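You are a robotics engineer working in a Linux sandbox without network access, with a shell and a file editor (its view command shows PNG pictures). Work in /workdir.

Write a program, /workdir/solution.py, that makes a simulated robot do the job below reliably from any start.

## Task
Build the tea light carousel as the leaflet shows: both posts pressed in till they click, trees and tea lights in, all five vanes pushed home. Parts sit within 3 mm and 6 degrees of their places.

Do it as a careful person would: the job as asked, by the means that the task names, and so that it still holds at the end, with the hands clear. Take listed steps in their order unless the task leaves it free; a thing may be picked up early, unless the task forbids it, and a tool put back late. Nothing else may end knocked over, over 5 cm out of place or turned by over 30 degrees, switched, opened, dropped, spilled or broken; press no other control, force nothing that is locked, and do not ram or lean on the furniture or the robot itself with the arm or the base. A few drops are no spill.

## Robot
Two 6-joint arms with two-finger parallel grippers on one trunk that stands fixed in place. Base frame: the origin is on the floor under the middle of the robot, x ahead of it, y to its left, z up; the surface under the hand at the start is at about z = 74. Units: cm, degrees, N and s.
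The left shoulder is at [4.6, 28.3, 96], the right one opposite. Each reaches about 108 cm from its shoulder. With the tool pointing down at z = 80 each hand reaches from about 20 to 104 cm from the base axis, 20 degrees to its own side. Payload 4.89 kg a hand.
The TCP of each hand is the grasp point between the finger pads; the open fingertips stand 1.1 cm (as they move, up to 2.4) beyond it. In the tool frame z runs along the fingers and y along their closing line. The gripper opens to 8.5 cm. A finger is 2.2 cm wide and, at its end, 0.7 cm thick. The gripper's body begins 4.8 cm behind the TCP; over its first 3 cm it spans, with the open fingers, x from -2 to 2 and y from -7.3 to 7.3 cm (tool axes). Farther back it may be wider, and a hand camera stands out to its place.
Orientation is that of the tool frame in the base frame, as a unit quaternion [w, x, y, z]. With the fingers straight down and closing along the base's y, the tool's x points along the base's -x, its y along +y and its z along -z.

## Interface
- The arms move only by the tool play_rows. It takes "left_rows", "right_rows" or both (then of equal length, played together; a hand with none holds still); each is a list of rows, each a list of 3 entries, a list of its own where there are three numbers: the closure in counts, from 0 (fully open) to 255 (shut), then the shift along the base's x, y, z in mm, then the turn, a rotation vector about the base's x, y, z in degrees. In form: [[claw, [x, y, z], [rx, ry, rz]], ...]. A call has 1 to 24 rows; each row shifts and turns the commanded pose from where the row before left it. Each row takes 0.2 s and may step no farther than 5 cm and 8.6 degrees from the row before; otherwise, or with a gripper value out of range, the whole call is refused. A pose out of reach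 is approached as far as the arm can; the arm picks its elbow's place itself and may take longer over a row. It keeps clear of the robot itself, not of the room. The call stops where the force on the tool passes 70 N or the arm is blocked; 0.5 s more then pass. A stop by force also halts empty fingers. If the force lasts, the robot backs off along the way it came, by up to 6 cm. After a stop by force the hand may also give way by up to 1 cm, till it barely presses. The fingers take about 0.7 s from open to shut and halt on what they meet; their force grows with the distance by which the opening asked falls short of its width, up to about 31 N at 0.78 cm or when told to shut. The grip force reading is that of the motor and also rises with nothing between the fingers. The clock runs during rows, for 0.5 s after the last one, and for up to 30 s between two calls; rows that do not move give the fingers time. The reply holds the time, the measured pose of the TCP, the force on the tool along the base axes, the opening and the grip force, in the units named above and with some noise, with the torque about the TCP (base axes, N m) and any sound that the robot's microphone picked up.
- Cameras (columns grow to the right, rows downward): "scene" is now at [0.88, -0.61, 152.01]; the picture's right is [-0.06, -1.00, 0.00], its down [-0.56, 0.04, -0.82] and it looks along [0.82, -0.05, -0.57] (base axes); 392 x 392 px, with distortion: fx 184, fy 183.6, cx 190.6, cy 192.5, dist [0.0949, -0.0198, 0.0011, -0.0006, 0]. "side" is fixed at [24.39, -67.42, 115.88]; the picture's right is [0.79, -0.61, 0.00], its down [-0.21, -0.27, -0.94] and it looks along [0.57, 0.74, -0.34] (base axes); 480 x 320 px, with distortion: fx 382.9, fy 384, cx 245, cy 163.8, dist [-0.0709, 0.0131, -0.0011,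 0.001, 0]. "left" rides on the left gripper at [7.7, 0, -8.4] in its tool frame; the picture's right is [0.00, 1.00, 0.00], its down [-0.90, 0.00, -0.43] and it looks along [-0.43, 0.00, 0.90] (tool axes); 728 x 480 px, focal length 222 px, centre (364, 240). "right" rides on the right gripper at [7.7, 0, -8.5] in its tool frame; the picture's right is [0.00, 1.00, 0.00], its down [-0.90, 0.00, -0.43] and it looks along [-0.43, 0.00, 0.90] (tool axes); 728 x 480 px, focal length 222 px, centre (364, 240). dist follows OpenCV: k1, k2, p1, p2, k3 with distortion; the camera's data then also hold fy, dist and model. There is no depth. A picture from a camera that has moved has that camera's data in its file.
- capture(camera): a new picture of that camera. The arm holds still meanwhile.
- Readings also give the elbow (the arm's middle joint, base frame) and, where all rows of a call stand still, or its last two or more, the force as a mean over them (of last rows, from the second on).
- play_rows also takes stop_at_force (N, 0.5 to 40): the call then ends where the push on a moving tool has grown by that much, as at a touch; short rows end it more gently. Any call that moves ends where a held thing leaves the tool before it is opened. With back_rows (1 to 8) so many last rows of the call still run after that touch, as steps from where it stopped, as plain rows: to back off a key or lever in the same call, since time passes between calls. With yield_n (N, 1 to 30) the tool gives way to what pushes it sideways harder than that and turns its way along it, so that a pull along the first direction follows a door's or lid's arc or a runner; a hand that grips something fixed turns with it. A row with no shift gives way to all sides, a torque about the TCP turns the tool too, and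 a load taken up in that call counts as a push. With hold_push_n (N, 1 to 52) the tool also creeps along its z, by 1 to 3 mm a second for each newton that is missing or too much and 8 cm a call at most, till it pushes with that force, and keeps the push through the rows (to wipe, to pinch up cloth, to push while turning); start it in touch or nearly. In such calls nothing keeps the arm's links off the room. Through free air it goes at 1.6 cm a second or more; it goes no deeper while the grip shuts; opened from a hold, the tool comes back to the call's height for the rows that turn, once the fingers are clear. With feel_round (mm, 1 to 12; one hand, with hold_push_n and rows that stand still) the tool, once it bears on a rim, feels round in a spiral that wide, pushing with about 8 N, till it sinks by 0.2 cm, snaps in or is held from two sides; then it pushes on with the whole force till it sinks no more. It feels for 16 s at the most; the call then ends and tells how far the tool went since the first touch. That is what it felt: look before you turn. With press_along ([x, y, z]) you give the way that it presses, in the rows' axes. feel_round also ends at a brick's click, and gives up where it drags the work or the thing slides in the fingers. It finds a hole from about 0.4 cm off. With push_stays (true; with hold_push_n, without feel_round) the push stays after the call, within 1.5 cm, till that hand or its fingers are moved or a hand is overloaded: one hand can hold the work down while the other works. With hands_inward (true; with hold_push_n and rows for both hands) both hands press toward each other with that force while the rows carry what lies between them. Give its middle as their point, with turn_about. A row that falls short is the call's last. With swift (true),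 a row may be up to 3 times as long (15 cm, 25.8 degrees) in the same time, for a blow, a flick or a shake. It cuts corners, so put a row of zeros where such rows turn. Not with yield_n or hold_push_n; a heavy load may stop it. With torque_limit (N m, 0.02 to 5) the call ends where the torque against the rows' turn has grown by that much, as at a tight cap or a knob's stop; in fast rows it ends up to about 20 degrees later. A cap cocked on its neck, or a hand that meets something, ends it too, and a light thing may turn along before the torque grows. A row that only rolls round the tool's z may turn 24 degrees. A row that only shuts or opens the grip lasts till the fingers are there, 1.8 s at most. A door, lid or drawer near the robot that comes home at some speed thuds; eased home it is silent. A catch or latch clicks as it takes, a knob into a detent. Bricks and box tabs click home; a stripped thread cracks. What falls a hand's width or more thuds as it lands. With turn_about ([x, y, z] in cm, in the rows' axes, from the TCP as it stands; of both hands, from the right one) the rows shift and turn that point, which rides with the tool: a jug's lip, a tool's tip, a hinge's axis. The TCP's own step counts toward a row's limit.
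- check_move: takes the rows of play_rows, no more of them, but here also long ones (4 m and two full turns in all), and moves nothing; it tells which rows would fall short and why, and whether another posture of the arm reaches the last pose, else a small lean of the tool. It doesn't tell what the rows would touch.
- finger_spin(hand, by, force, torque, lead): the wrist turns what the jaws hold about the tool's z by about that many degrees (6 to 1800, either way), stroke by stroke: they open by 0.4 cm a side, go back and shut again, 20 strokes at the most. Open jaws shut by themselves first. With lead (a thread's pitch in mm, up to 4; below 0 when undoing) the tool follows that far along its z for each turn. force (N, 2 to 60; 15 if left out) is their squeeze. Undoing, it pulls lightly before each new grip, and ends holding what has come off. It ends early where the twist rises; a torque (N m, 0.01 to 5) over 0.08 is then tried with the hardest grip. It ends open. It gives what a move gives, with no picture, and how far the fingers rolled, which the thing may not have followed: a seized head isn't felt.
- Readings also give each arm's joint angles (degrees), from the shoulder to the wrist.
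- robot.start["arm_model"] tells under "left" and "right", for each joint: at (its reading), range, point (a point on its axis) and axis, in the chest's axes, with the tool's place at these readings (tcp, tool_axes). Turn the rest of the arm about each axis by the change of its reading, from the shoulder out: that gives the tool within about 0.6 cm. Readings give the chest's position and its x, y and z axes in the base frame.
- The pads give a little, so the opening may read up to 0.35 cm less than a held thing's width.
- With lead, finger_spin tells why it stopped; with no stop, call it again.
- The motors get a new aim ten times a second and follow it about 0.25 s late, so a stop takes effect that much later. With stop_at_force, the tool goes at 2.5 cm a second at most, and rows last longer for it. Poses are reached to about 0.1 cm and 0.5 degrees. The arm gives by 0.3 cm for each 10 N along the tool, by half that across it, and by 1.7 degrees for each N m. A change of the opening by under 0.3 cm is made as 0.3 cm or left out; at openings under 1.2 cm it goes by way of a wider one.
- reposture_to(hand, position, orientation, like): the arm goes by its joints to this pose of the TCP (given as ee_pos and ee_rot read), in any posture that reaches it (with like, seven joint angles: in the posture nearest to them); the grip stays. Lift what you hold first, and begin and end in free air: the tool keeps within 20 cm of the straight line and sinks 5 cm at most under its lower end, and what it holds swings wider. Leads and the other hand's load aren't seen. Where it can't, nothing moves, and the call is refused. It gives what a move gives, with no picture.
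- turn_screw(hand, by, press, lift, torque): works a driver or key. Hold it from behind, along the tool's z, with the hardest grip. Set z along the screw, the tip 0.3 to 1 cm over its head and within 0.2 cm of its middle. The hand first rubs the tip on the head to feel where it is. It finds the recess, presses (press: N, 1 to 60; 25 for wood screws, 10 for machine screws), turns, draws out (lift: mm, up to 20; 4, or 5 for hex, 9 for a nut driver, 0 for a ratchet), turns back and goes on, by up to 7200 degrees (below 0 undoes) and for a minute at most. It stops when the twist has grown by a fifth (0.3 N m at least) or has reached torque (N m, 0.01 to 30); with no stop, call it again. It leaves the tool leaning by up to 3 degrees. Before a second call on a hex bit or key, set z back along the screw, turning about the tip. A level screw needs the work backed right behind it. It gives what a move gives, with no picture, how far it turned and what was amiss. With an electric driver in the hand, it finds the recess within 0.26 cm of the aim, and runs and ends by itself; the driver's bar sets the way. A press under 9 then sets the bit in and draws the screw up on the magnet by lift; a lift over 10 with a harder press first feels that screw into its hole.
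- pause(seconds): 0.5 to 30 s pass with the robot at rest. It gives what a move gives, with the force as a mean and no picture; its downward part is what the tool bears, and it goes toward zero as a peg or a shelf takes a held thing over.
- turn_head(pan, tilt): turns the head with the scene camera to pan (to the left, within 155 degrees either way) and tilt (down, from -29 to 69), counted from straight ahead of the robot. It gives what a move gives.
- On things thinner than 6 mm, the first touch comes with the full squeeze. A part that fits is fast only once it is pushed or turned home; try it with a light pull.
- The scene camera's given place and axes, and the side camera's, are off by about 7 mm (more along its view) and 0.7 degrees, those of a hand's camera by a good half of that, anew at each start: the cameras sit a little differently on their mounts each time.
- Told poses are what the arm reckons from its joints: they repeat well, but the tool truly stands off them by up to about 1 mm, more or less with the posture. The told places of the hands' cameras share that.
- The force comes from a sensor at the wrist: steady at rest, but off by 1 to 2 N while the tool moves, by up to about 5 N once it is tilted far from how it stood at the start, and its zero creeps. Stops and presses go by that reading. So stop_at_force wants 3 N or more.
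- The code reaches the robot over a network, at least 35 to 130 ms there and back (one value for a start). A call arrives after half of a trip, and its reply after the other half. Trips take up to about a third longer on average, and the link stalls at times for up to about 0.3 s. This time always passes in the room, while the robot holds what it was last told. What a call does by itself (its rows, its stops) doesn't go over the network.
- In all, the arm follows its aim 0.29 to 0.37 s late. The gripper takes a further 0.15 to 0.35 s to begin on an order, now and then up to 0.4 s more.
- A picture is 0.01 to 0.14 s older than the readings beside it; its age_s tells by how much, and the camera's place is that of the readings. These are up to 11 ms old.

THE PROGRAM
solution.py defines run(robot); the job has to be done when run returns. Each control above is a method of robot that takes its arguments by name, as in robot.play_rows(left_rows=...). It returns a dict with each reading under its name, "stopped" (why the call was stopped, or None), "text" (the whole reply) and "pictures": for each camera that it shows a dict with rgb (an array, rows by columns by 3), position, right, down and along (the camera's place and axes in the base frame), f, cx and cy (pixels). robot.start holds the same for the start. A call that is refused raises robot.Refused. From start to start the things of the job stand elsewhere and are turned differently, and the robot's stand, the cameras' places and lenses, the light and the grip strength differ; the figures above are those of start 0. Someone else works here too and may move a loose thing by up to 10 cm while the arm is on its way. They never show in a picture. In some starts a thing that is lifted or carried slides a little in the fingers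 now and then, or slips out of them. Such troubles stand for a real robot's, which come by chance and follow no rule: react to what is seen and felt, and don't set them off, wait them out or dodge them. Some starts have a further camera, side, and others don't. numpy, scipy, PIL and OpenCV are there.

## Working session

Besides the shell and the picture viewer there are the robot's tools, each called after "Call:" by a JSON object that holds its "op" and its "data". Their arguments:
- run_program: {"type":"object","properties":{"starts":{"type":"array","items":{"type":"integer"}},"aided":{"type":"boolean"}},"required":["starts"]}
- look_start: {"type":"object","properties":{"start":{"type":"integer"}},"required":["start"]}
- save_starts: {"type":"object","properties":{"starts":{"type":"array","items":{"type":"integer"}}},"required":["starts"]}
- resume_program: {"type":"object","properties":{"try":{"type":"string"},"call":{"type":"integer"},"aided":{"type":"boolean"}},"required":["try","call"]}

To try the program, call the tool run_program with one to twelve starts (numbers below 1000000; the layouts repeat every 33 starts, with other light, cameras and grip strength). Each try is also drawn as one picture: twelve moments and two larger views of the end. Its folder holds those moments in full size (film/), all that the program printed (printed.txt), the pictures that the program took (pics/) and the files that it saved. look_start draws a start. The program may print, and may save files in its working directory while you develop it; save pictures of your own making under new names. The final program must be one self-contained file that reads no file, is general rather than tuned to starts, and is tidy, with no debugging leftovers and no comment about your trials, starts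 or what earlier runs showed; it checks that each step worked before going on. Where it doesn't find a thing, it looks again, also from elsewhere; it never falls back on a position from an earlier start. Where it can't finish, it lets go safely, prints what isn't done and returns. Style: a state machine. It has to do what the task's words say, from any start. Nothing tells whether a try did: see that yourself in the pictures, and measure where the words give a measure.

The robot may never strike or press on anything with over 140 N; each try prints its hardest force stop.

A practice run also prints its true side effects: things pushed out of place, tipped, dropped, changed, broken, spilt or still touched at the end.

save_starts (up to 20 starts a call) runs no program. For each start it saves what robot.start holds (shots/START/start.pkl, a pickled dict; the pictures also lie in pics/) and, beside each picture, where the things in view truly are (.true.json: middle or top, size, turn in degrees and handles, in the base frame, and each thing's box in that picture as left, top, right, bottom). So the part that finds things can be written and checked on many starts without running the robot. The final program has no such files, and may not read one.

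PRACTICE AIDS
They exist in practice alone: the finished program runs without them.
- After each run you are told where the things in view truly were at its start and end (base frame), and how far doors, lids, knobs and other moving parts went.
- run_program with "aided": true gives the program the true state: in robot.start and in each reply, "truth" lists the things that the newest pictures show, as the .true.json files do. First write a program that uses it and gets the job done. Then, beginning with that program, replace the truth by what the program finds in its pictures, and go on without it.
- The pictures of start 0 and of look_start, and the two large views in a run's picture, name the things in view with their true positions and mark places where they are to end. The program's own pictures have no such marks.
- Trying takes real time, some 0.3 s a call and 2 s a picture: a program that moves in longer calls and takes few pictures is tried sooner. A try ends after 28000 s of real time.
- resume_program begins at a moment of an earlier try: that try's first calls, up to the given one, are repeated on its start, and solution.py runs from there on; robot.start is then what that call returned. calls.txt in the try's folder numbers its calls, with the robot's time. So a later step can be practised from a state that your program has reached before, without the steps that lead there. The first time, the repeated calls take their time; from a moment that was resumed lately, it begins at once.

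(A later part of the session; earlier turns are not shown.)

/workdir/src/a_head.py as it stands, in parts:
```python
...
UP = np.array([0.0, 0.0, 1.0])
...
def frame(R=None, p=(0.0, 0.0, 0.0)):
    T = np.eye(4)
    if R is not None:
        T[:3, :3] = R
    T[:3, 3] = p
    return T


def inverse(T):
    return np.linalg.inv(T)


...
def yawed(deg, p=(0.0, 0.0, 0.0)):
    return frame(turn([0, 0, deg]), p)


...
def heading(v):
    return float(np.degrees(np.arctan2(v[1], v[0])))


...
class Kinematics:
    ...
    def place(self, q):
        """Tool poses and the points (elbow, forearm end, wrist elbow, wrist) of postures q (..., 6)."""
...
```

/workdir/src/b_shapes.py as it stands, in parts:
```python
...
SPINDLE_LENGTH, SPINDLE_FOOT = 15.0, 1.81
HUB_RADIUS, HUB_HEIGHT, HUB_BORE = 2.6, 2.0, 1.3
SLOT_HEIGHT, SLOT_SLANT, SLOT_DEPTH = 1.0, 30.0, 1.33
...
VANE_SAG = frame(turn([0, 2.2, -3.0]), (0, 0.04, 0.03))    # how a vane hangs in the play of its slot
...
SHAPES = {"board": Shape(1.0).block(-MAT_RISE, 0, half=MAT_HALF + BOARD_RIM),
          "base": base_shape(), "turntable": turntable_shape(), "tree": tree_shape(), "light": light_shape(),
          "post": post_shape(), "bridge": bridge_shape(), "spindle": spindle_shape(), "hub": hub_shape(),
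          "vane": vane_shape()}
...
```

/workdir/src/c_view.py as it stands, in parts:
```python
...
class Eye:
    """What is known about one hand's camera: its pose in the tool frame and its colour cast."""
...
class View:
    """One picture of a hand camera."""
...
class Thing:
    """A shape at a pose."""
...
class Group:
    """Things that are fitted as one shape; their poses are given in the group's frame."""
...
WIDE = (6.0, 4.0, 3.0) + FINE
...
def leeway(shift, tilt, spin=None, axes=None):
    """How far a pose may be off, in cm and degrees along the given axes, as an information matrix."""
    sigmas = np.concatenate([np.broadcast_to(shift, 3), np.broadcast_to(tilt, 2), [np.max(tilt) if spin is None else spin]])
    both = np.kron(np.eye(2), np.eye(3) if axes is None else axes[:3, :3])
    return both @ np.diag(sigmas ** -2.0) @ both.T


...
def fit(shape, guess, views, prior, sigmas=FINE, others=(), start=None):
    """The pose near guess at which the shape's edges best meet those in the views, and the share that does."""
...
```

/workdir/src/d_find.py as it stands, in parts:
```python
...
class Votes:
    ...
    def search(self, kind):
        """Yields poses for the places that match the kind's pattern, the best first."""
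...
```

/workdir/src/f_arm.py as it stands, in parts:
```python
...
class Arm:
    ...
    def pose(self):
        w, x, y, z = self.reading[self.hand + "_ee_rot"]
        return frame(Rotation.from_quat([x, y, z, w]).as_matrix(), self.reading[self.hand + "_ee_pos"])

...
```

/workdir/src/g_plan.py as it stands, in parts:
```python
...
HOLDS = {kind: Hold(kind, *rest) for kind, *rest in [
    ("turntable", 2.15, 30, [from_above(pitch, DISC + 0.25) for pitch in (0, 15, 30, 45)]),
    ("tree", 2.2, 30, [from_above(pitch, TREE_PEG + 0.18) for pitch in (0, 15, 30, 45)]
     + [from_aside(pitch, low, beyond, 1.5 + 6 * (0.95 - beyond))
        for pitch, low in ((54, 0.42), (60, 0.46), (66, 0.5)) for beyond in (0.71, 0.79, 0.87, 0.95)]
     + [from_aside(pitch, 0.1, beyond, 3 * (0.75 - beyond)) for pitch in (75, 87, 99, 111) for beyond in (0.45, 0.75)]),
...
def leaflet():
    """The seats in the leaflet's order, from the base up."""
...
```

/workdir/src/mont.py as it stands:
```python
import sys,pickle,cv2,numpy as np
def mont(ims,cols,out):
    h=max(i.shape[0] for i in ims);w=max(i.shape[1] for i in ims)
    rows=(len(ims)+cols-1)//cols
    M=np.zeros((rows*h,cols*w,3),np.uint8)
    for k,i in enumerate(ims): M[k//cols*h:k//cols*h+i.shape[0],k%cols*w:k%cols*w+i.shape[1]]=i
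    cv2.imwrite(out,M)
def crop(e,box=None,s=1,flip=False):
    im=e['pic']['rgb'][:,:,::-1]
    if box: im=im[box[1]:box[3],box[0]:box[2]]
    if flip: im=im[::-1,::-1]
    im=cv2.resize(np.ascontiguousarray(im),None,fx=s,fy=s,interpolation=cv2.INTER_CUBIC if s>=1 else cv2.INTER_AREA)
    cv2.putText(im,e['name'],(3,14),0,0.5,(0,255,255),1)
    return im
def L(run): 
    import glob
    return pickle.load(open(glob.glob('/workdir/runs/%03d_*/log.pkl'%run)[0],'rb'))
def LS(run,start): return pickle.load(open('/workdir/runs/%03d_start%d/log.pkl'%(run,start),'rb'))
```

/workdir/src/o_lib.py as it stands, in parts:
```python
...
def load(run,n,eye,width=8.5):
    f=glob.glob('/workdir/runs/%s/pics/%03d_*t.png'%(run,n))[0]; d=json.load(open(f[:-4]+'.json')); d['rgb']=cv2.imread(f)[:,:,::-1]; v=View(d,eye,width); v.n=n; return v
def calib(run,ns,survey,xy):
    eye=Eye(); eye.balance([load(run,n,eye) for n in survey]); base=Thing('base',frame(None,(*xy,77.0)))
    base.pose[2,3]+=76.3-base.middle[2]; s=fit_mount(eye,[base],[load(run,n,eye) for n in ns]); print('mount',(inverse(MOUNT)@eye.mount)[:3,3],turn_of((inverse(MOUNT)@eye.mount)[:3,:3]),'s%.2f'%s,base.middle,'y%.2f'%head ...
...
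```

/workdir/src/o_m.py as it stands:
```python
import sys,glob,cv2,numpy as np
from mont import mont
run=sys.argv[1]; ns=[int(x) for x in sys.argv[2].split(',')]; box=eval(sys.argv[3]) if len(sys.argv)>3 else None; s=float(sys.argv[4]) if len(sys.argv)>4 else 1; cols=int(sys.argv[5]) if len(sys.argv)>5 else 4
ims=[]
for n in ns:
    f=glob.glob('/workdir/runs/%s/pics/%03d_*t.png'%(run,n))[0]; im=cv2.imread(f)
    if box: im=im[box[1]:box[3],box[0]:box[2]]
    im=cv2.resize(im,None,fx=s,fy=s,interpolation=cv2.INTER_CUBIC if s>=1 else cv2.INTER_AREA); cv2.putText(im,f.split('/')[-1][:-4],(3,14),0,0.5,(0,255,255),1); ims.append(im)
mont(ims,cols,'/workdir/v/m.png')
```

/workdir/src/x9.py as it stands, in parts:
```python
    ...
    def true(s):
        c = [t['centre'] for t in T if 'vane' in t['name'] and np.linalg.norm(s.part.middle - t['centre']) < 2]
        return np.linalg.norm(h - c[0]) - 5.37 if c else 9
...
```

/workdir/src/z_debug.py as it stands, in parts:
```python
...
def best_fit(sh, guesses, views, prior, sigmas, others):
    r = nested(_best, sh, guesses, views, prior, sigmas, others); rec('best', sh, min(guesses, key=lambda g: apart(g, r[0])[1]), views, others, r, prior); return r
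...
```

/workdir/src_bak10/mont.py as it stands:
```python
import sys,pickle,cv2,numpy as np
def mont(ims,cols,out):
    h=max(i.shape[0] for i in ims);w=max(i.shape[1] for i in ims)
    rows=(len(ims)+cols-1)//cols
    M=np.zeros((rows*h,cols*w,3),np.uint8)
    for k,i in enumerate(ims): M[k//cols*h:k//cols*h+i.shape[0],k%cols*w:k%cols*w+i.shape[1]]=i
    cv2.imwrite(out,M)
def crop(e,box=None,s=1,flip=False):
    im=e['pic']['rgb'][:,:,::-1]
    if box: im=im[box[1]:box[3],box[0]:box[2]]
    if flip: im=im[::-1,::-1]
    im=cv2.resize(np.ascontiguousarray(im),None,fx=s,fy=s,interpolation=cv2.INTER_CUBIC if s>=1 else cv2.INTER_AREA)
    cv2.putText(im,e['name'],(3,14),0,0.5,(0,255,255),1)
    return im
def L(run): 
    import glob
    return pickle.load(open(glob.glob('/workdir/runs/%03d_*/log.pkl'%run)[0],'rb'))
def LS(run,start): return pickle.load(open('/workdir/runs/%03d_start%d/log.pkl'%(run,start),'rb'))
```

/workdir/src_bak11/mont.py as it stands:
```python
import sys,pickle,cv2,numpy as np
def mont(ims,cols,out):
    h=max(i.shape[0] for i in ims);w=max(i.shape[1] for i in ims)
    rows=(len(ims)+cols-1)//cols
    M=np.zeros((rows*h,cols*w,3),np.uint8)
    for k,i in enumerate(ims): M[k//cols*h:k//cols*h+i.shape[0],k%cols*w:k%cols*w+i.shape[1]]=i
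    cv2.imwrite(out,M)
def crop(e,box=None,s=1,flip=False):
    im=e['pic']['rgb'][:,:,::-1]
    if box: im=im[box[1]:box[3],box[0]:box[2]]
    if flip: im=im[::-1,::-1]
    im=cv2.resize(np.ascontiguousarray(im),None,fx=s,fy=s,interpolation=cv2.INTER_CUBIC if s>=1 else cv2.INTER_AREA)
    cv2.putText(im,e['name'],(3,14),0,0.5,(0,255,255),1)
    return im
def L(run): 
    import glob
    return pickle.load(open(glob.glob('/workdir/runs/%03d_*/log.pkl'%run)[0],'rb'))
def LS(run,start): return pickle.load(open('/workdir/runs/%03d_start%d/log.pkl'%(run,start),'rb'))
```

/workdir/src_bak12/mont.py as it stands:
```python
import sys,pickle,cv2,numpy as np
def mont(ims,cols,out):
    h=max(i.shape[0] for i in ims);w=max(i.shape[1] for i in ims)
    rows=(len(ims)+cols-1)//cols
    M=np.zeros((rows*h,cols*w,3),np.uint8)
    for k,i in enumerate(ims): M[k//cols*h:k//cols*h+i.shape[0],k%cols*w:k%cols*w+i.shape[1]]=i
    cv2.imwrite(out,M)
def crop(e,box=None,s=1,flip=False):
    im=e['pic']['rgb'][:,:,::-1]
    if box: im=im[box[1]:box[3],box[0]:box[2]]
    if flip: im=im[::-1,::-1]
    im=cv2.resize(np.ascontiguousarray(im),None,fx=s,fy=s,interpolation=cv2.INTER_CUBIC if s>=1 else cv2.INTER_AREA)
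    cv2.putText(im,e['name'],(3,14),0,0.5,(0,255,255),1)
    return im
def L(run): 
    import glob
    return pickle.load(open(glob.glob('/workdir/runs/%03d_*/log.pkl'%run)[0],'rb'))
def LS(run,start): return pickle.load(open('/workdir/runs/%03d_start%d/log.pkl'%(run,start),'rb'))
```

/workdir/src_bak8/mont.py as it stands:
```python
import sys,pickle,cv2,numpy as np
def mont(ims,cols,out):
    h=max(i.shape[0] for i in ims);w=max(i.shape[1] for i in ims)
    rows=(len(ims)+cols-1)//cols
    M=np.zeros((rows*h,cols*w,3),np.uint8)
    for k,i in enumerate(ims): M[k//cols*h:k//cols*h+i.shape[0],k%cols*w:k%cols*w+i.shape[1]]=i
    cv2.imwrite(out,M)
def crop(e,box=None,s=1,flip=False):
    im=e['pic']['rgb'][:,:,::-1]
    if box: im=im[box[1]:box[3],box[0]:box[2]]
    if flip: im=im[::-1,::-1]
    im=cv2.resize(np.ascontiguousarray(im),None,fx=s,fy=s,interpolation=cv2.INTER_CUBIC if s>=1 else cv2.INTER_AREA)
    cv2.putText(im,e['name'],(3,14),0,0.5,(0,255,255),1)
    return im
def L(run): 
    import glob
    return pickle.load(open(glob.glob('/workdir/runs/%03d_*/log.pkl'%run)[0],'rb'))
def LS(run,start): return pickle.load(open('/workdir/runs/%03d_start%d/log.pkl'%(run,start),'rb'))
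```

```bash
cd /workdir/src; grep -n "View(" *.py | grep -v "^t_\|^x\|^e[0-9]" ; cat > o_16.py <<'E'
exec(open('o_lib.py').read())
R='064_start3016'
eye,base=calib(R,[65,70,75,79,82],[11,13,16,18,21,23],(83.9,0)) if 0 else (None,None)
t=json.load(open('/workdir/shots/3016/pics/000_scene.true.json')); t=t if isinstance(t,list) else t.get('things',t); b=[x for x in t if 'base' in x['name']][0]; print(b['centre'])
eye,base=calib(R,[65,70,75,79,82],[11,13,16,18,21,23],b['centre'][:2])
seats=leaflet(); hubseat=seats[-1].bearer
def hubfit(ns,guess=None,nv=4):
    V=[load(R,n,eye,8.5 if n<680 or n>740 else 3.6) for n in ns]
    G=Group([Thing('hub',np.eye(4))]+[Thing('vane',s.place@VANE_SAG) for s in hubseat.borne[1:]])
    g=[guess] if guess is not None else [yawed(a,(*base.pose[:2,3],base.pose[2,3]+SPINDLE_FOOT+SPINDLE_LENGTH-HUB_BORE)) for a in range(-180,0,12)]
    T,s=best_fit(G,g,V,leeway((0.35,0.35,0.1),3.0,10.0),WIDE,[])
    vs=[Thing('vane',T@s_.place@VANE_SAG) for s_ in hubseat.borne[1:]]
    T2,s2=fit(SHAPES['hub'],T,V,leeway(0.15,1.5,0.7),WIDE[2:],vs)
    for tag,X,ss in (('grp',T,s),('hub',T2,s2)):
        m=X@hubseat.borne[0].place@frame(None,(SLOT_DEPTH,0,0))
        print(ns,tag,'s%.2f'%ss,X[:3,3],'lean',np.degrees(X[:2,2]),'mouth',m[:3,3],'bear %.1f'%heading(m[:3,0]))
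    return T2
T=hubfit((668,670))
for ns in ((691,693),(703,705),(714,716),(725,727)): hubfit(ns,T)
for n in (682,685,696,708,719,731):
    v=load(R,n,eye,3.6); g=HOLDS['vane'].poses[:,0]
    P,s=best_fit(SHAPES['vane'],[v.tool@inverse(x) for x in g[::2]],[v],leeway((0.12,0.03,0.05),(0.4,3.0),0.4,v.tool),WIDE[1:],[])
    print(n,'s%.2f'%s,'tab end',P[:3,3],'-> mouth',P[:3,3]-1.0*P[:3,0],'x',P[:3,0],'bear %.1f'%heading(P[:3,0]),'in hand',(inverse(v.tool)@P)[:3,3], 'tool',v.tool[:3,3])
E
python3 o_16.py; grep -n "SLOT\|def slot_frame" -A0 b_shapes.py; grep -n "def slot_frame" -A8 b_shapes.py
```

```text
dev.py:67:def views_of(log,eyes): return {e['name']:View(e['pic'],eyes[e['hand']],e['read'][e['hand']+'_width']) for e in log if 'hand' in e}
f_arm.py:115:        return View(self.robot.capture(camera=self.hand)["pictures"][self.hand], self.eye, self.width)
o_lib.py:5:    f=glob.glob('/workdir/runs/%s/pics/%03d_*t.png'%(run,n))[0]; d=json.load(open(f[:-4]+'.json')); d['rgb']=cv2.imread(f)[:,:,::-1]; v=View(d,eye,width); v.n=n; return v
o_reg.py:9:        p=json.load(open(R+'/pics/000_%s.json'%h)); p['rgb']=np.zeros((2,2,3)); d[h[0]]=View(p,Eye(),8.5).tool[:3,3]-s[h+'_ee_pos']
o_told.py:7:        v=View(s['pictures'][h],Eye(),8.5); D=inverse(T)@v.tool
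o_told2.py:9:            v=View(e['pic'],Eye(),8.5); D=inverse(T)@v.tool; Ds.append(np.r_[D[:3,3],turn_of(D[:3,:3]),(v.tool-T)[:3,3]])
154:SLOT_HEIGHT, SLOT_SLANT, SLOT_DEPTH = 1.0, 30.0, 1.33
--
216:def slot_frame(index):
--
218:    return yawed(72 * index) @ frame(turn([SLOT_SLANT, 0, 0]), (HUB_RADIUS, 0, SLOT_HEIGHT))
216:def slot_frame(index):
217-    """A slot's mouth in the hub's frame: x points outward and z is the normal of the vane that it takes."""
218-    return yawed(72 * index) @ frame(turn([SLOT_SLANT, 0, 0]), (HUB_RADIUS, 0, SLOT_HEIGHT))
219-
220-
221-def hub_shape():
222-    r, h = HUB_RADIUS, HUB_HEIGHT
223-    shape = Shape(0.16).lathe([(r - 0.09, 0), (r, 0.09), (r, h - 0.09), (r - 0.09, h)]).block(0, h, r)
224-    corners = np.array([(-0.62, -0.16), (0.62, -0.16), (0.62, 0.16), (-0.62, 0.16)])Traceback (most recent call last):
  File "/workdir/src/o_16.py", line 4, in <module>
    t=json.load(open('/workdir/shots/3016/pics/000_scene.true.json')); t=t if isinstance(t,list) else t.get('things',t); b=[x for x in t if 'base' in x['name']][0]; print(b['centre'])
                                                                                                                           ~~~~~~~~~~~~~~~~~~~~~~~~~~~~~~~~~~~~~^^^
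IndexError: list index out of range
```

```bash
cd /workdir/src; ls /workdir/runs/064_start3013/pics/*.png | sed 's/.*pics\///' | tr '\n' ' ' | sed 's/.png//g' | cut -c700-1500; sed -n 280,310p /workdir/runs/064_start3013/calls.txt | tr '\n' ';'; python3 - <<'E'
import json,glob
for f in sorted(glob.glob('/workdir/runs/064_start3013/pics/3[0-4]*.json')): d=json.load(open(f)); print(f[-14:],d['position'],d['along'])
E
ls /workdir/runs/064_start3013/film
```

```text
_right 240_right 242_right 246_left 249_left 251_left 253_left 255_left 260_left 263_left 276_left 278_left 280_left 282_left 287_left 291_left 294_left 309_right 312_right 314_right 316_right 318_right 323_right 326_right 333_right 335_right 339_left 342_left 344_left 347_left 349_left 353_left 360_left 362_left 364_left 366_left 368_left 370_left 372_left 374_left 378_right 380_right 383_right 385_right 387_right 389_right 391_right 394_right 396_right 398_right 400_right 402_right 405_left 407_left 409_left 411_left 413_left 415_left 419_right 421_right 423_right 425_right 427_right 429_right 431_right 433_right 435_right 437_right 442_left 444_left 446_left 448_left 450_left 452_left 455_left 457_left 459_left 461_left 463_left 465_left 468_right 470_right 472_right 474_right 476_right 
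280 567.5 s play_rows;281 569.6 s play_rows;282 569.6 s capture;283 572.9 s play_rows;284 574.6 s play_rows;285 574.6 s capture;286 576.5 s play_rows;287 579.7 s play_rows;288 580.5 s play_rows;289 582.0 s play_rows;290 583.8 s play_rows;291 585.5 s play_rows;292 585.5 s capture;293 588.6 s play_rows;294 588.7 s capture;295 594.7 s play_rows;296 600.0 s play_rows;297 600.2 s capture;298 605.3 s play_rows;299 606.6 s play_rows;300 606.6 s capture;301 609.8 s play_rows;302 609.9 s capture;303 615.3 s play_rows;304 616.2 s play_rows;305 616.2 s capture;306 619.3 s play_rows;307 619.3 s capture;308 622.3 s play_rows;309 624.0 s play_rows;310 626.0 s play_rows;309_right.json [80.93, -18.1, 101.87] [0.5697, 0.5933, -0.5688]
312_right.json [81.72, -2.98, 102.76] [0.3996, -0.1783, -0.8992]
314_right.json [63.69, -2.31, 92.0] [0.4078, -0.1439, -0.9016]
316_right.json [69.46, -23.07, 90.9] [0.2043, 0.7947, -0.5716]
318_right.json [72.64, -23.48, 84.49] [0.0162, 0.82, -0.5721]
323_right.json [72.76, -21.47, 83.51] [0.0166, 0.8197, -0.5726]
326_right.json [88.79, -21.51, 96.2] [0.005, 0.8227, -0.5684]
333_right.json [90.35, -23.42, 103.86] [-0.0926, 0.8182, -0.5675]
335_right.json [80.34, -1.59, 104.99] [0.3929, -0.1784, -0.9021]
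/339_left.json [82.75, -0.66, 101.6] [0.4484, -0.6953, -0.5617]
/342_left.json [81.08, -16.0, 102.86] [0.396, 0.5629, -0.7255]
/344_left.json [85.62, 5.05, 94.96] [0.3661, 0.7443, -0.5586]
/347_left.json [83.35, 26.46, 92.95] [0.7084, -0.6234, -0.3309]
/349_left.json [79.87, 19.23, 89.02] [0.964, -0.207, -0.1672]
00_0s.png
01_41s.png
02_84s.png
03_116s.png
04_192s.png
05_280s.png
06_389s.png
07_538s.png
08_766s.png
09_912s.png
10_1090s.png
11_1231s.png
```

```bash
cd /workdir/src; python3 - <<'E'
import json
t=json.load(open('/workdir/shots/3016/pics/000_scene.true.json')); t=t if isinstance(t,list) else t.get('things',t); print([(x['name'],x.get('centre')) for x in t])
E
python3 o_m.py 064_start3013 314,316,318,323,326,333,335,339,342 None 0.85 3
```

```text
[('carousel turntable', [73.0, 25.9, 76.5]), ('wooden tree', [77.8, 36.0, 77.5]), ('beeswax tea light', [65.8, -21.1, 75.7]), ('wooden tree', [78.7, 14.9, 77.5]), ('beeswax tea light', [70.9, -28.1, 75.7]), ('carousel bridge', [64.2, 5.0, 75.4]), ('carousel spindle', [90.4, 26.0, 82.4]), ('carousel hub', [78.4, -16.5, 75.9]), ('carousel vane', [89.7, -17.5, 75.7]), ('carousel vane', [89.7, -24.5, 75.7]), ('carousel vane', [89.7, -31.5, 75.7]), ('carousel vane', [78.7, -24.5, 75.7]), ('carousel vane', [78.7, -31.5, 75.7]), ('carousel post', [90.4, 33.0, 81.7]), ('carousel post', [90.4, 19.0, 81.7])]
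```

View /workdir/v/m.png

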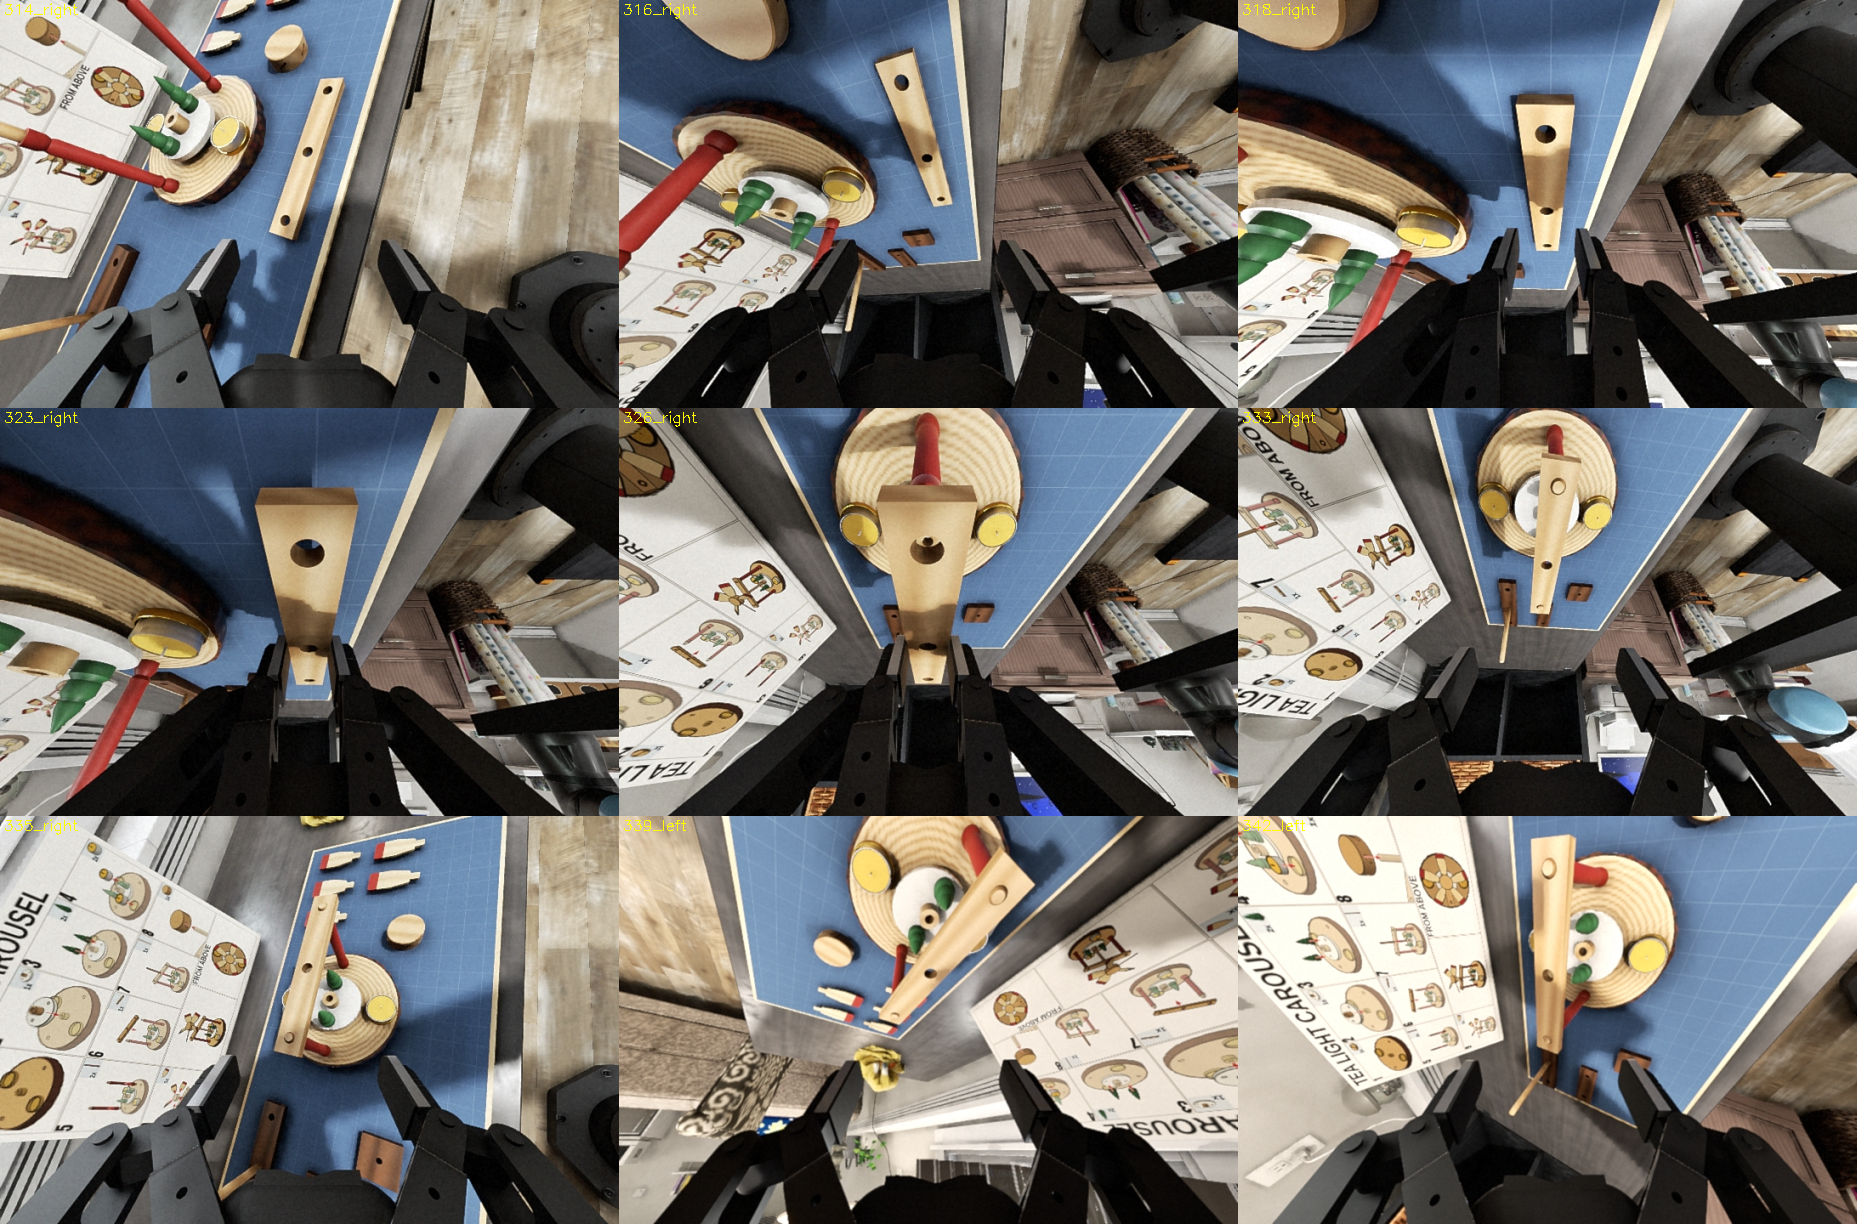

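```bash
cd /workdir/src; python3 o_m.py 064_start3013 344,347,349,353,360,362 None 0.85 3; sed -n 310,330p /workdir/runs/064_start3013/calls.txt | tr '\n' ';'; python3 - <<'E'
import json,glob
for f in sorted(glob.glob('/workdir/runs/064_start3013/pics/3[4-6]*.json')): d=json.load(open(f)); print(f[-14:],d['position'],d['along'])
E
grep -l "slipped" /workdir/runs/*/printed.txt | xargs grep -H slipped | cut -c15-200; grep -c SLIP /workdir/runs/0[4-6]*/log.txt | grep -v ":0" | cut -c15-
```

```text
310 626.0 s play_rows;311 626.1 s capture;312 629.0 s play_rows;313 629.8 s play_rows;314 631.5 s play_rows;315 633.3 s play_rows;316 635.8 s play_rows;317 635.9 s capture;318 639.2 s play_rows;319 639.2 s capture;320 644.1 s play_rows;321 644.1 s capture;322 646.2 s play_rows;323 646.3 s capture;324 648.4 s play_rows;325 648.4 s capture;326 650.3 s play_rows;327 650.3 s capture;328 652.4 s play_rows;329 652.5 s capture;330 654.0 s play_rows;/342_left.json [81.08, -16.0, 102.86] [0.396, 0.5629, -0.7255]
/344_left.json [85.62, 5.05, 94.96] [0.3661, 0.7443, -0.5586]
/347_left.json [83.35, 26.46, 92.95] [0.7084, -0.6234, -0.3309]
/349_left.json [79.87, 19.23, 89.02] [0.964, -0.207, -0.1672]
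/353_left.json [83.07, 18.55, 89.24] [0.9639, -0.2072, -0.1669]
/360_left.json [69.76, -16.23, 92.83] [0.8963, 0.2879, -0.3373]
/362_left.json [80.25, 3.12, 97.39] [0.4486, -0.6933, -0.5642]
/364_left.json [72.16, 33.74, 101.76] [0.6389, -0.1146, -0.7607]
/366_left.json [88.12, 28.77, 101.84] [0.6385, -0.1143, -0.761]
/368_left.json [84.14, 12.79, 101.87] [0.6387, -0.1148, -0.7608]
044_start0/printed.txt:miss tree; miss tree; TRANSPORT: the spindle slipped out of the fingers
047_start14/printed.txt:TRANSPORT: the light slipped out of the fingers
051_start26/printed.txt:PICK: the bridge slipped out of the fingers
051_start26/printed.txt:TRANSPORT: the vane slipped out of the fingers
056_start35/printed.txt:TRANSPORT: the light slipped out of the fingers
056_start35/printed.txt:miss vane; TRANSPORT: the vane slipped out of the fingers
056_start35/printed.txt:TRANSPORT: the vane slipped out of the fingers
060_start141/printed.txt:miss light; TRANSPORT: the bridge slipped out of the fingers
060_start141/printed.txt:PICK: the bridge slipped out of the fingers
061_start2000/printed.txt:TRANSPORT: the bridge slipped out of the fingers
062_start1027/printed.txt:TRANSPORT: the post slipped out of the fingers
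063_start1090/printed.txt:TRANSPORT: the tree slipped out of the fingers
063_start1127/printed.txt:TRANSPORT: the tree slipped out of the fingers
063_start1127/printed.txt:miss tree; miss tree; miss light; miss hub; miss hub; TRANSPORT: the vane slipped out of the fingers
064_start3013/printed.txt:TRANSPORT: the spindle slipped out of the fingers
045_start10/log.txt:1
045_start11/log.txt:2
047_start12/log.txt:1
047_start13/log.txt:5
047_start15/log.txt:2
048_start18/log.txt:1
048_start19/log.txt:1
048_start21/log.txt:1
051_start26/log.txt:1
051_start27/log.txt:1
051_start28/log.txt:6
052_start19/log.txt:1
052_start27/log.txt:1
052_start28/log.txt:1
052_start30/log.txt:2
052_start52/log.txt:1
056_start35/log.txt:3
056_start36/log.txt:1
056_start37/log.txt:1
059_start110/log.txt:1
059_start122/log.txt:1
059_start36/log.txt:1
060_start132/log.txt:1
060_start141/log.txt:1
060_start151/log.txt:1
060_start64/log.txt:2
062_start1001/log.txt:1
062_start1005/log.txt:1
062_start1010/log.txt:1
062_start1014/log.txt:7
063_start1003/log.txt:1
063_start1090/log.txt:2
063_start1127/log.txt:2
```

View /workdir/v/m.png

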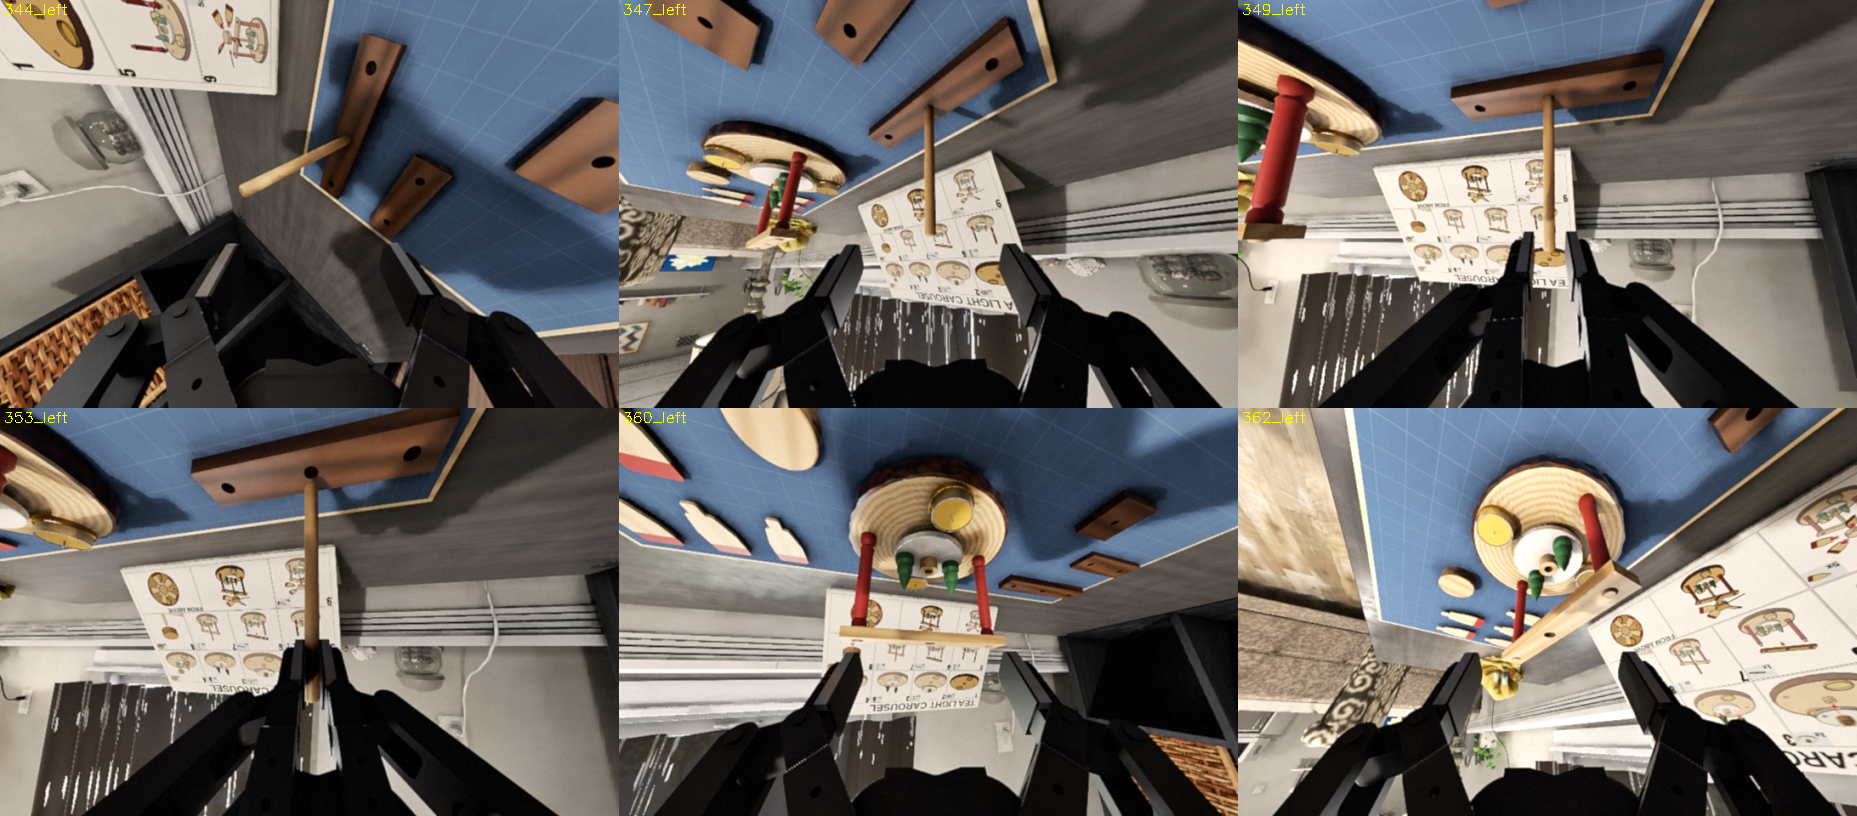

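```bash
cd /workdir/src; sed -i "s/^t=json.load.*//; s/b\['centre'\]\[:2\]/(78.7,0)/" o_16.py; python3 - <<'E'
import json
t=json.load(open('/workdir/shots/3016/pics/000_scene.true.json')); t=t if isinstance(t,list) else t.get('things',t); print([x['name'] for x in t][:3])
for n in (65,70,75): d=json.load(open('/workdir/runs/064_start3016/pics/%03d_right.json'%n)); import numpy as np; p=np.array(d['position']); print(p, d['along'])
E
python3 o_16.py
```

```text
['carousel turntable', 'wooden tree', 'beeswax tea light']
[79.33 -6.36 93.42] [0.392, 0.5211, -0.7582]
[79.73  9.31 92.16] [0.0738, -0.6827, -0.7269]
[89.46 -8.66 92.1 ] [-0.532, 0.4369, -0.7254]
mount [-0.01 -0.74  1.5 ] [ 0.25 -0.91  0.43] s0.12 [79.02  0.2  75.95] y-1.99
(668, 670) grp s0.20 [79.23 -0.21 91.7 ] lean [-1.    8.05] mouth [79.33 -2.64 93.05] bear -87.3
(668, 670) hub s0.21 [79.15 -0.16 91.67] lean [-2.24  6.65] mouth [79.23 -2.63 92.97] bear -87.3
(691, 693) grp s0.20 [79.23 -0.04 91.15] lean [-2.84 10.76] mouth [79.3  -2.4  92.63] bear -87.4
(691, 693) hub s0.31 [79.22  0.12 91.11] lean [-2.61  6.52] mouth [79.32 -2.34 92.4 ] bear -86.9
(703, 705) grp s0.20 [79.22  0.04 91.51] lean [-3.48  1.73] mouth [79.13 -2.52 92.58] bear -90.5
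(703, 705) hub s0.25 [79.18  0.27 91.37] lean [-2.86  1.51] mouth [79.11 -2.31 92.44] bear -90.4
(714, 716) grp s0.10 [79.3   0.26 91.64] lean [0.65 6.57] mouth [79.37 -2.21 92.93] bear -88.6
(714, 716) hub s0.10 [79.26  0.31 91.69] lean [0.44 6.74] mouth [79.33 -2.16 92.98] bear -88.7
(725, 727) grp s0.19 [79.79 -0.18 91.58] lean [-0.62  2.14] mouth [79.96 -2.73 92.67] bear -86.1
(725, 727) hub s0.14 [79.71 -0.29 91.58] lean [-0.97  2.11] mouth [79.87 -2.85 92.68] bear -86.1
682 s0.50 tab end [ 85.51 -17.51  76.23] -> mouth [ 84.57 -17.53  75.89] x [0.94 0.02 0.34] bear 1.5 in hand [6.04 0.18 3.12] tool [ 91.18 -17.73  79.99]
685 s0.37 tab end [85.44 -3.62 95.1 ] -> mouth [84.75 -2.94 95.34] x [ 0.69 -0.68 -0.24] bear -44.9 in hand [ 5.1   0.1  -0.32] tool [88.06 -7.98 95.61]
696 s0.36 tab end [85.41 -3.48 95.12] -> mouth [84.72 -2.8  95.35] x [ 0.69 -0.68 -0.24] bear -44.4 in hand [ 5.08  0.09 -0.33] tool [88.05 -7.8  95.67]
708 s0.37 tab end [85.47 -3.4  94.97] -> mouth [84.79 -2.72 95.22] x [ 0.69 -0.68 -0.25] bear -45.0 in hand [ 5.09  0.1  -0.32] tool [88.14 -7.72 95.51]
719 s0.38 tab end [85.53 -3.59 95.11] -> mouth [84.85 -2.92 95.41] x [ 0.68 -0.67 -0.3 ] bear -44.4 in hand [ 5.07  0.1  -0.32] tool [88.22 -7.89 95.36]
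731 s0.37 tab end [85.68 -3.43 94.84] -> mouth [85.   -2.74 95.09] x [ 0.68 -0.68 -0.25] bear -45.0 in hand [ 5.08  0.1  -0.32] tool [88.35 -7.73 95.38]
```

```bash
cd /workdir/src; sed -i "s/(78.7,0)/(83.9,0)/" o_16.py; python3 o_16.py
```

```text
mount [-0.52  0.07  0.54] [ 0.25 -0.33 -0.11] s0.83 [83.9  -0.09 76.29] y-0.01
(668, 670) grp s0.66 [83.89  0.16 92.31] lean [-1.82  4.87] mouth [85.29 -1.92 93.54] bear -56.5
(668, 670) hub s0.59 [83.87  0.17 92.34] lean [-1.63  4.09] mouth [85.25 -1.93 93.53] bear -57.0
(691, 693) grp s0.73 [83.78  0.18 92.33] lean [-2.51  4.49] mouth [85.16 -1.91 93.56] bear -56.6
(691, 693) hub s0.57 [83.79  0.2  92.32] lean [-2.25  4.55] mouth [85.18 -1.87 93.54] bear -56.5
(703, 705) grp s0.68 [83.7   0.17 92.29] lean [0.72 4.86] mouth [85.16 -1.89 93.45] bear -56.0
(703, 705) hub s0.58 [83.73  0.19 92.31] lean [0.81 4.9 ] mouth [85.2  -1.88 93.47] bear -56.0
(714, 716) grp s0.62 [83.72  0.22 92.35] lean [1.21 4.07] mouth [85.19 -1.87 93.47] bear -56.2
(714, 716) hub s0.60 [83.79  0.21 92.35] lean [1.64 4.19] mouth [85.24 -1.89 93.46] bear -56.7
(725, 727) grp s0.57 [83.79  0.17 92.35] lean [1.82 5.51] mouth [85.31 -1.87 93.5 ] bear -55.1
(725, 727) hub s0.68 [83.83  0.2  92.32] lean [1.67 4.43] mouth [85.33 -1.86 93.44] bear -55.5
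682 s0.85 tab end [ 85.51 -17.72  78.17] -> mouth [ 84.51 -17.72  78.17] x [ 1.   -0.    0.01] bear -0.2 in hand [ 5.84 -0.02  1.19] tool [ 91.18 -17.73  79.99]
685 s0.79 tab end [85.76 -2.91 93.63] -> mouth [85.21 -2.07 93.56] x [ 0.55 -0.83  0.06] bear -56.6 in hand [ 5.79 -0.02  1.19] tool [88.06 -7.98 95.61]
696 s0.80 tab end [85.74 -2.76 93.64] -> mouth [85.19 -1.94 93.57] x [ 0.55 -0.83  0.07] bear -56.2 in hand [ 5.78 -0.02  1.19] tool [88.05 -7.8  95.67]
708 s0.78 tab end [85.74 -2.72 93.48] -> mouth [85.18 -1.89 93.42] x [ 0.56 -0.83  0.07] bear -56.0 in hand [ 5.78 -0.01  1.18] tool [88.14 -7.72 95.51]
719 s0.75 tab end [85.71 -2.8  93.64] -> mouth [85.15 -1.98 93.62] x [ 0.56 -0.83  0.01] bear -55.7 in hand [ 5.81 -0.01  1.18] tool [88.22 -7.89 95.36]
731 s0.76 tab end [85.94 -2.75 93.34] -> mouth [85.38 -1.93 93.28] x [ 0.56 -0.83  0.07] bear -55.8 in hand [ 5.77 -0.01  1.18] tool [88.35 -7.73 95.38]
```

```bash
cd /workdir/src; python3 o_m.py 064_start3016 751,753,756,786,809,811,861,863,877,879,897,899,939,941,976,978,1018,1056,1073,1104,1110,1127,1140,1172 "(164,0,564,300)" 0.8 6
```

```text
(no output)
```

View /workdir/v/m.png

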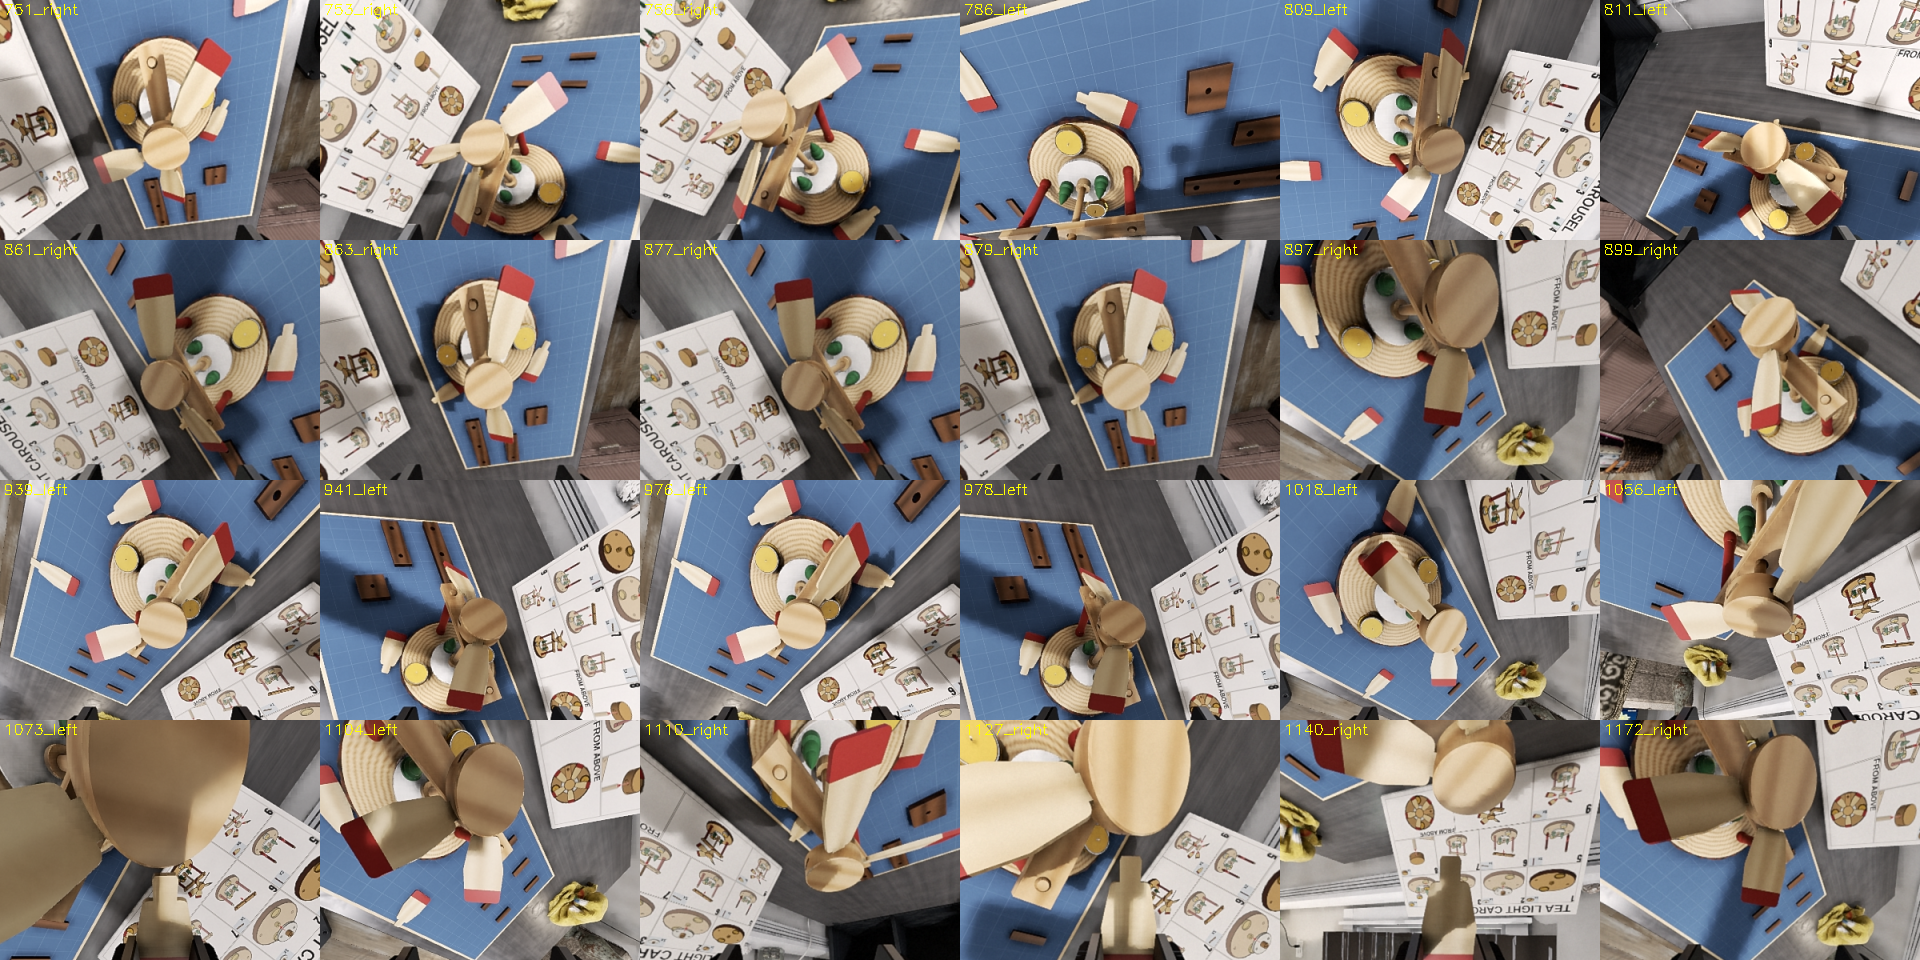

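```bash
cd /workdir/src; cat > o_dart.py <<'E'
exec(open('o_lib.py').read())
import re,os
for f in sorted(glob.glob('/workdir/runs/0[56]*/log.txt')):
    R=os.path.dirname(f); L=open(f).read().split('\n')
    if not any(' DART ' in l for l in L): continue
    d=None
    try:
        s=pickle.load(open(R+'/dbg.pkl','rb'))['start']; p=json.load(open(R+'/pics/000_right.json')); p['rgb']=np.zeros((2,2,3)); d=View(p,Eye(),8.5).tool[:3,3]-s['right_ee_pos']
    except Exception: pass
    for i,l in enumerate(L):
        if re.match(r'#\d+ DART',l):
            way=np.array([float(x) for x in re.search(r'way \[(.*?)\]',L[i-1]).group(1).split()]); side=np.cross(UP,way)
            j=i+1; P=[]
            while L[j].startswith('    #'):
                m=re.match(r'    #\d+ \w (\d+) (\[.*?\]) (\[.*?\])',L[j])
                if m: P.append((int(m.group(1)),np.array(eval(m.group(3)))))
                j+=1
            k=[n for n,(c,_) in enumerate(P) if c==8]
            F=P[k[-1] if len(k)==1 else k[0]][1]-P[max((k[-1] if len(k)==1 else k[0])-1,0)][1] if k else np.zeros(3)
            nxt=L[j].split()[1]; T=[]
            j+=1
            while L[j].startswith('    '):
                m=re.match(r'    T#\d+ d(\S+) .*F\((.*)\)',L[j])
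                if m: T.append(m.group(1)+':'+m.group(2).split()[0])
                j+=1
            print(R[-13:],'way z%.2f'%way[2],'d side %.2f z %.2f'%(d@side,d[2]) if d is not None and np.linalg.norm(d)<.3 else '','F %.1f %.1f %.1f'%(F@way,F@side,F[2]),nxt,len(T),L[j].split()[1] if T else '')
E
python3 o_dart.py
```

```text
s/058_start30 way z0.09  F -0.0 -0.9 0.5 EASE_IN 6 TURN_HUB
/059_start100 way z0.09 d side 0.03 z -0.01 F -0.4 0.4 -0.3 EASE_IN 8 TURN_HUB
/059_start110 way z0.05 d side 0.05 z -0.02 F -0.1 0.0 1.0 EASE_IN 9 TURN_HUB
/059_start121 way z0.09 d side -0.06 z -0.00 F -0.1 0.0 0.5 EASE_IN 8 TURN_HUB
/059_start122 way z0.10 d side -0.02 z -0.01 F -0.5 0.0 0.6 EASE_IN 8 TURN_HUB
s/059_start36 way z0.08 d side -0.05 z 0.00 F -0.6 0.0 0.5 EASE_IN 9 TURN_HUB
/060_start132 way z0.08 d side -0.04 z -0.02 F 0.3 0.1 0.5 EASE_IN 9 TURN_HUB
/060_start137 way z0.08 d side 0.08 z -0.00 F -0.4 1.1 0.0 EASE_IN 7 TURN_HUB
/060_start141 way z0.08 d side -0.06 z -0.00 F 0.0 -0.1 0.4 EASE_IN 8 TURN_HUB
/060_start142 way z0.08 d side 0.02 z -0.01 F -0.3 0.3 0.3 EASE_IN 9 TURN_HUB
/060_start151 way z0.09 d side -0.08 z -0.03 F -0.5 -0.1 0.5 EASE_IN 11 TURN_HUB
s/060_start64 way z0.07 d side 0.06 z -0.00 F 0.1 -0.2 -0.1 EASE_IN 9 TURN_HUB
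062_start1001 way z0.09 d side -0.06 z -0.03 F -0.5 0.1 0.6 EASE_IN 10 TURN_HUB
062_start1005 way z0.08 d side 0.04 z -0.02 F -0.8 0.2 0.8 EASE_IN 10 TURN_HUB
062_start1010 way z0.10 d side 0.04 z -0.02 F -0.0 -0.3 0.1 EASE_IN 8 TURN_HUB
062_start1014 way z0.04 d side -0.16 z -0.12 F -0.4 -0.1 -0.4 EASE_IN 8 TURN_HUB
062_start1018 way z0.10 d side -0.04 z -0.01 F -0.2 0.4 0.7 EASE_IN 9 TURN_HUB
062_start1027 way z0.07 d side 0.04 z -0.00 F 2.5 -0.0 1.1 WITHDRAW 0 
062_start1027 way z0.09 d side 0.04 z -0.00 F 3.1 -0.4 1.1 WITHDRAW 0 
062_start1027 way z0.09 d side 0.04 z -0.00 F -0.1 0.4 0.6 EASE_IN 4 TURN_HUB
063_start1003 way z0.08 d side 0.00 z -0.01 F 0.2 0.1 0.1 EASE_IN 8 TURN_HUB
063_start1005 way z0.07 d side 0.04 z -0.02 F -0.1 -0.1 0.5 EASE_IN 8 TURN_HUB
063_start1018 way z0.11 d side -0.04 z -0.01 F -0.4 0.3 0.4 EASE_IN 5 TURN_HUB
063_start1090 way z0.08 d side -0.01 z 0.01 F -0.8 -0.1 1.0 EASE_IN 10 TURN_HUB
063_start1112 way z0.09 d side -0.04 z -0.01 F -0.3 0.1 0.3 EASE_IN 9 TURN_HUB
063_start1127 way z0.08 d side -0.03 z 0.01 F -0.7 0.1 0.6 EASE_IN 4 TURN_HUB
```

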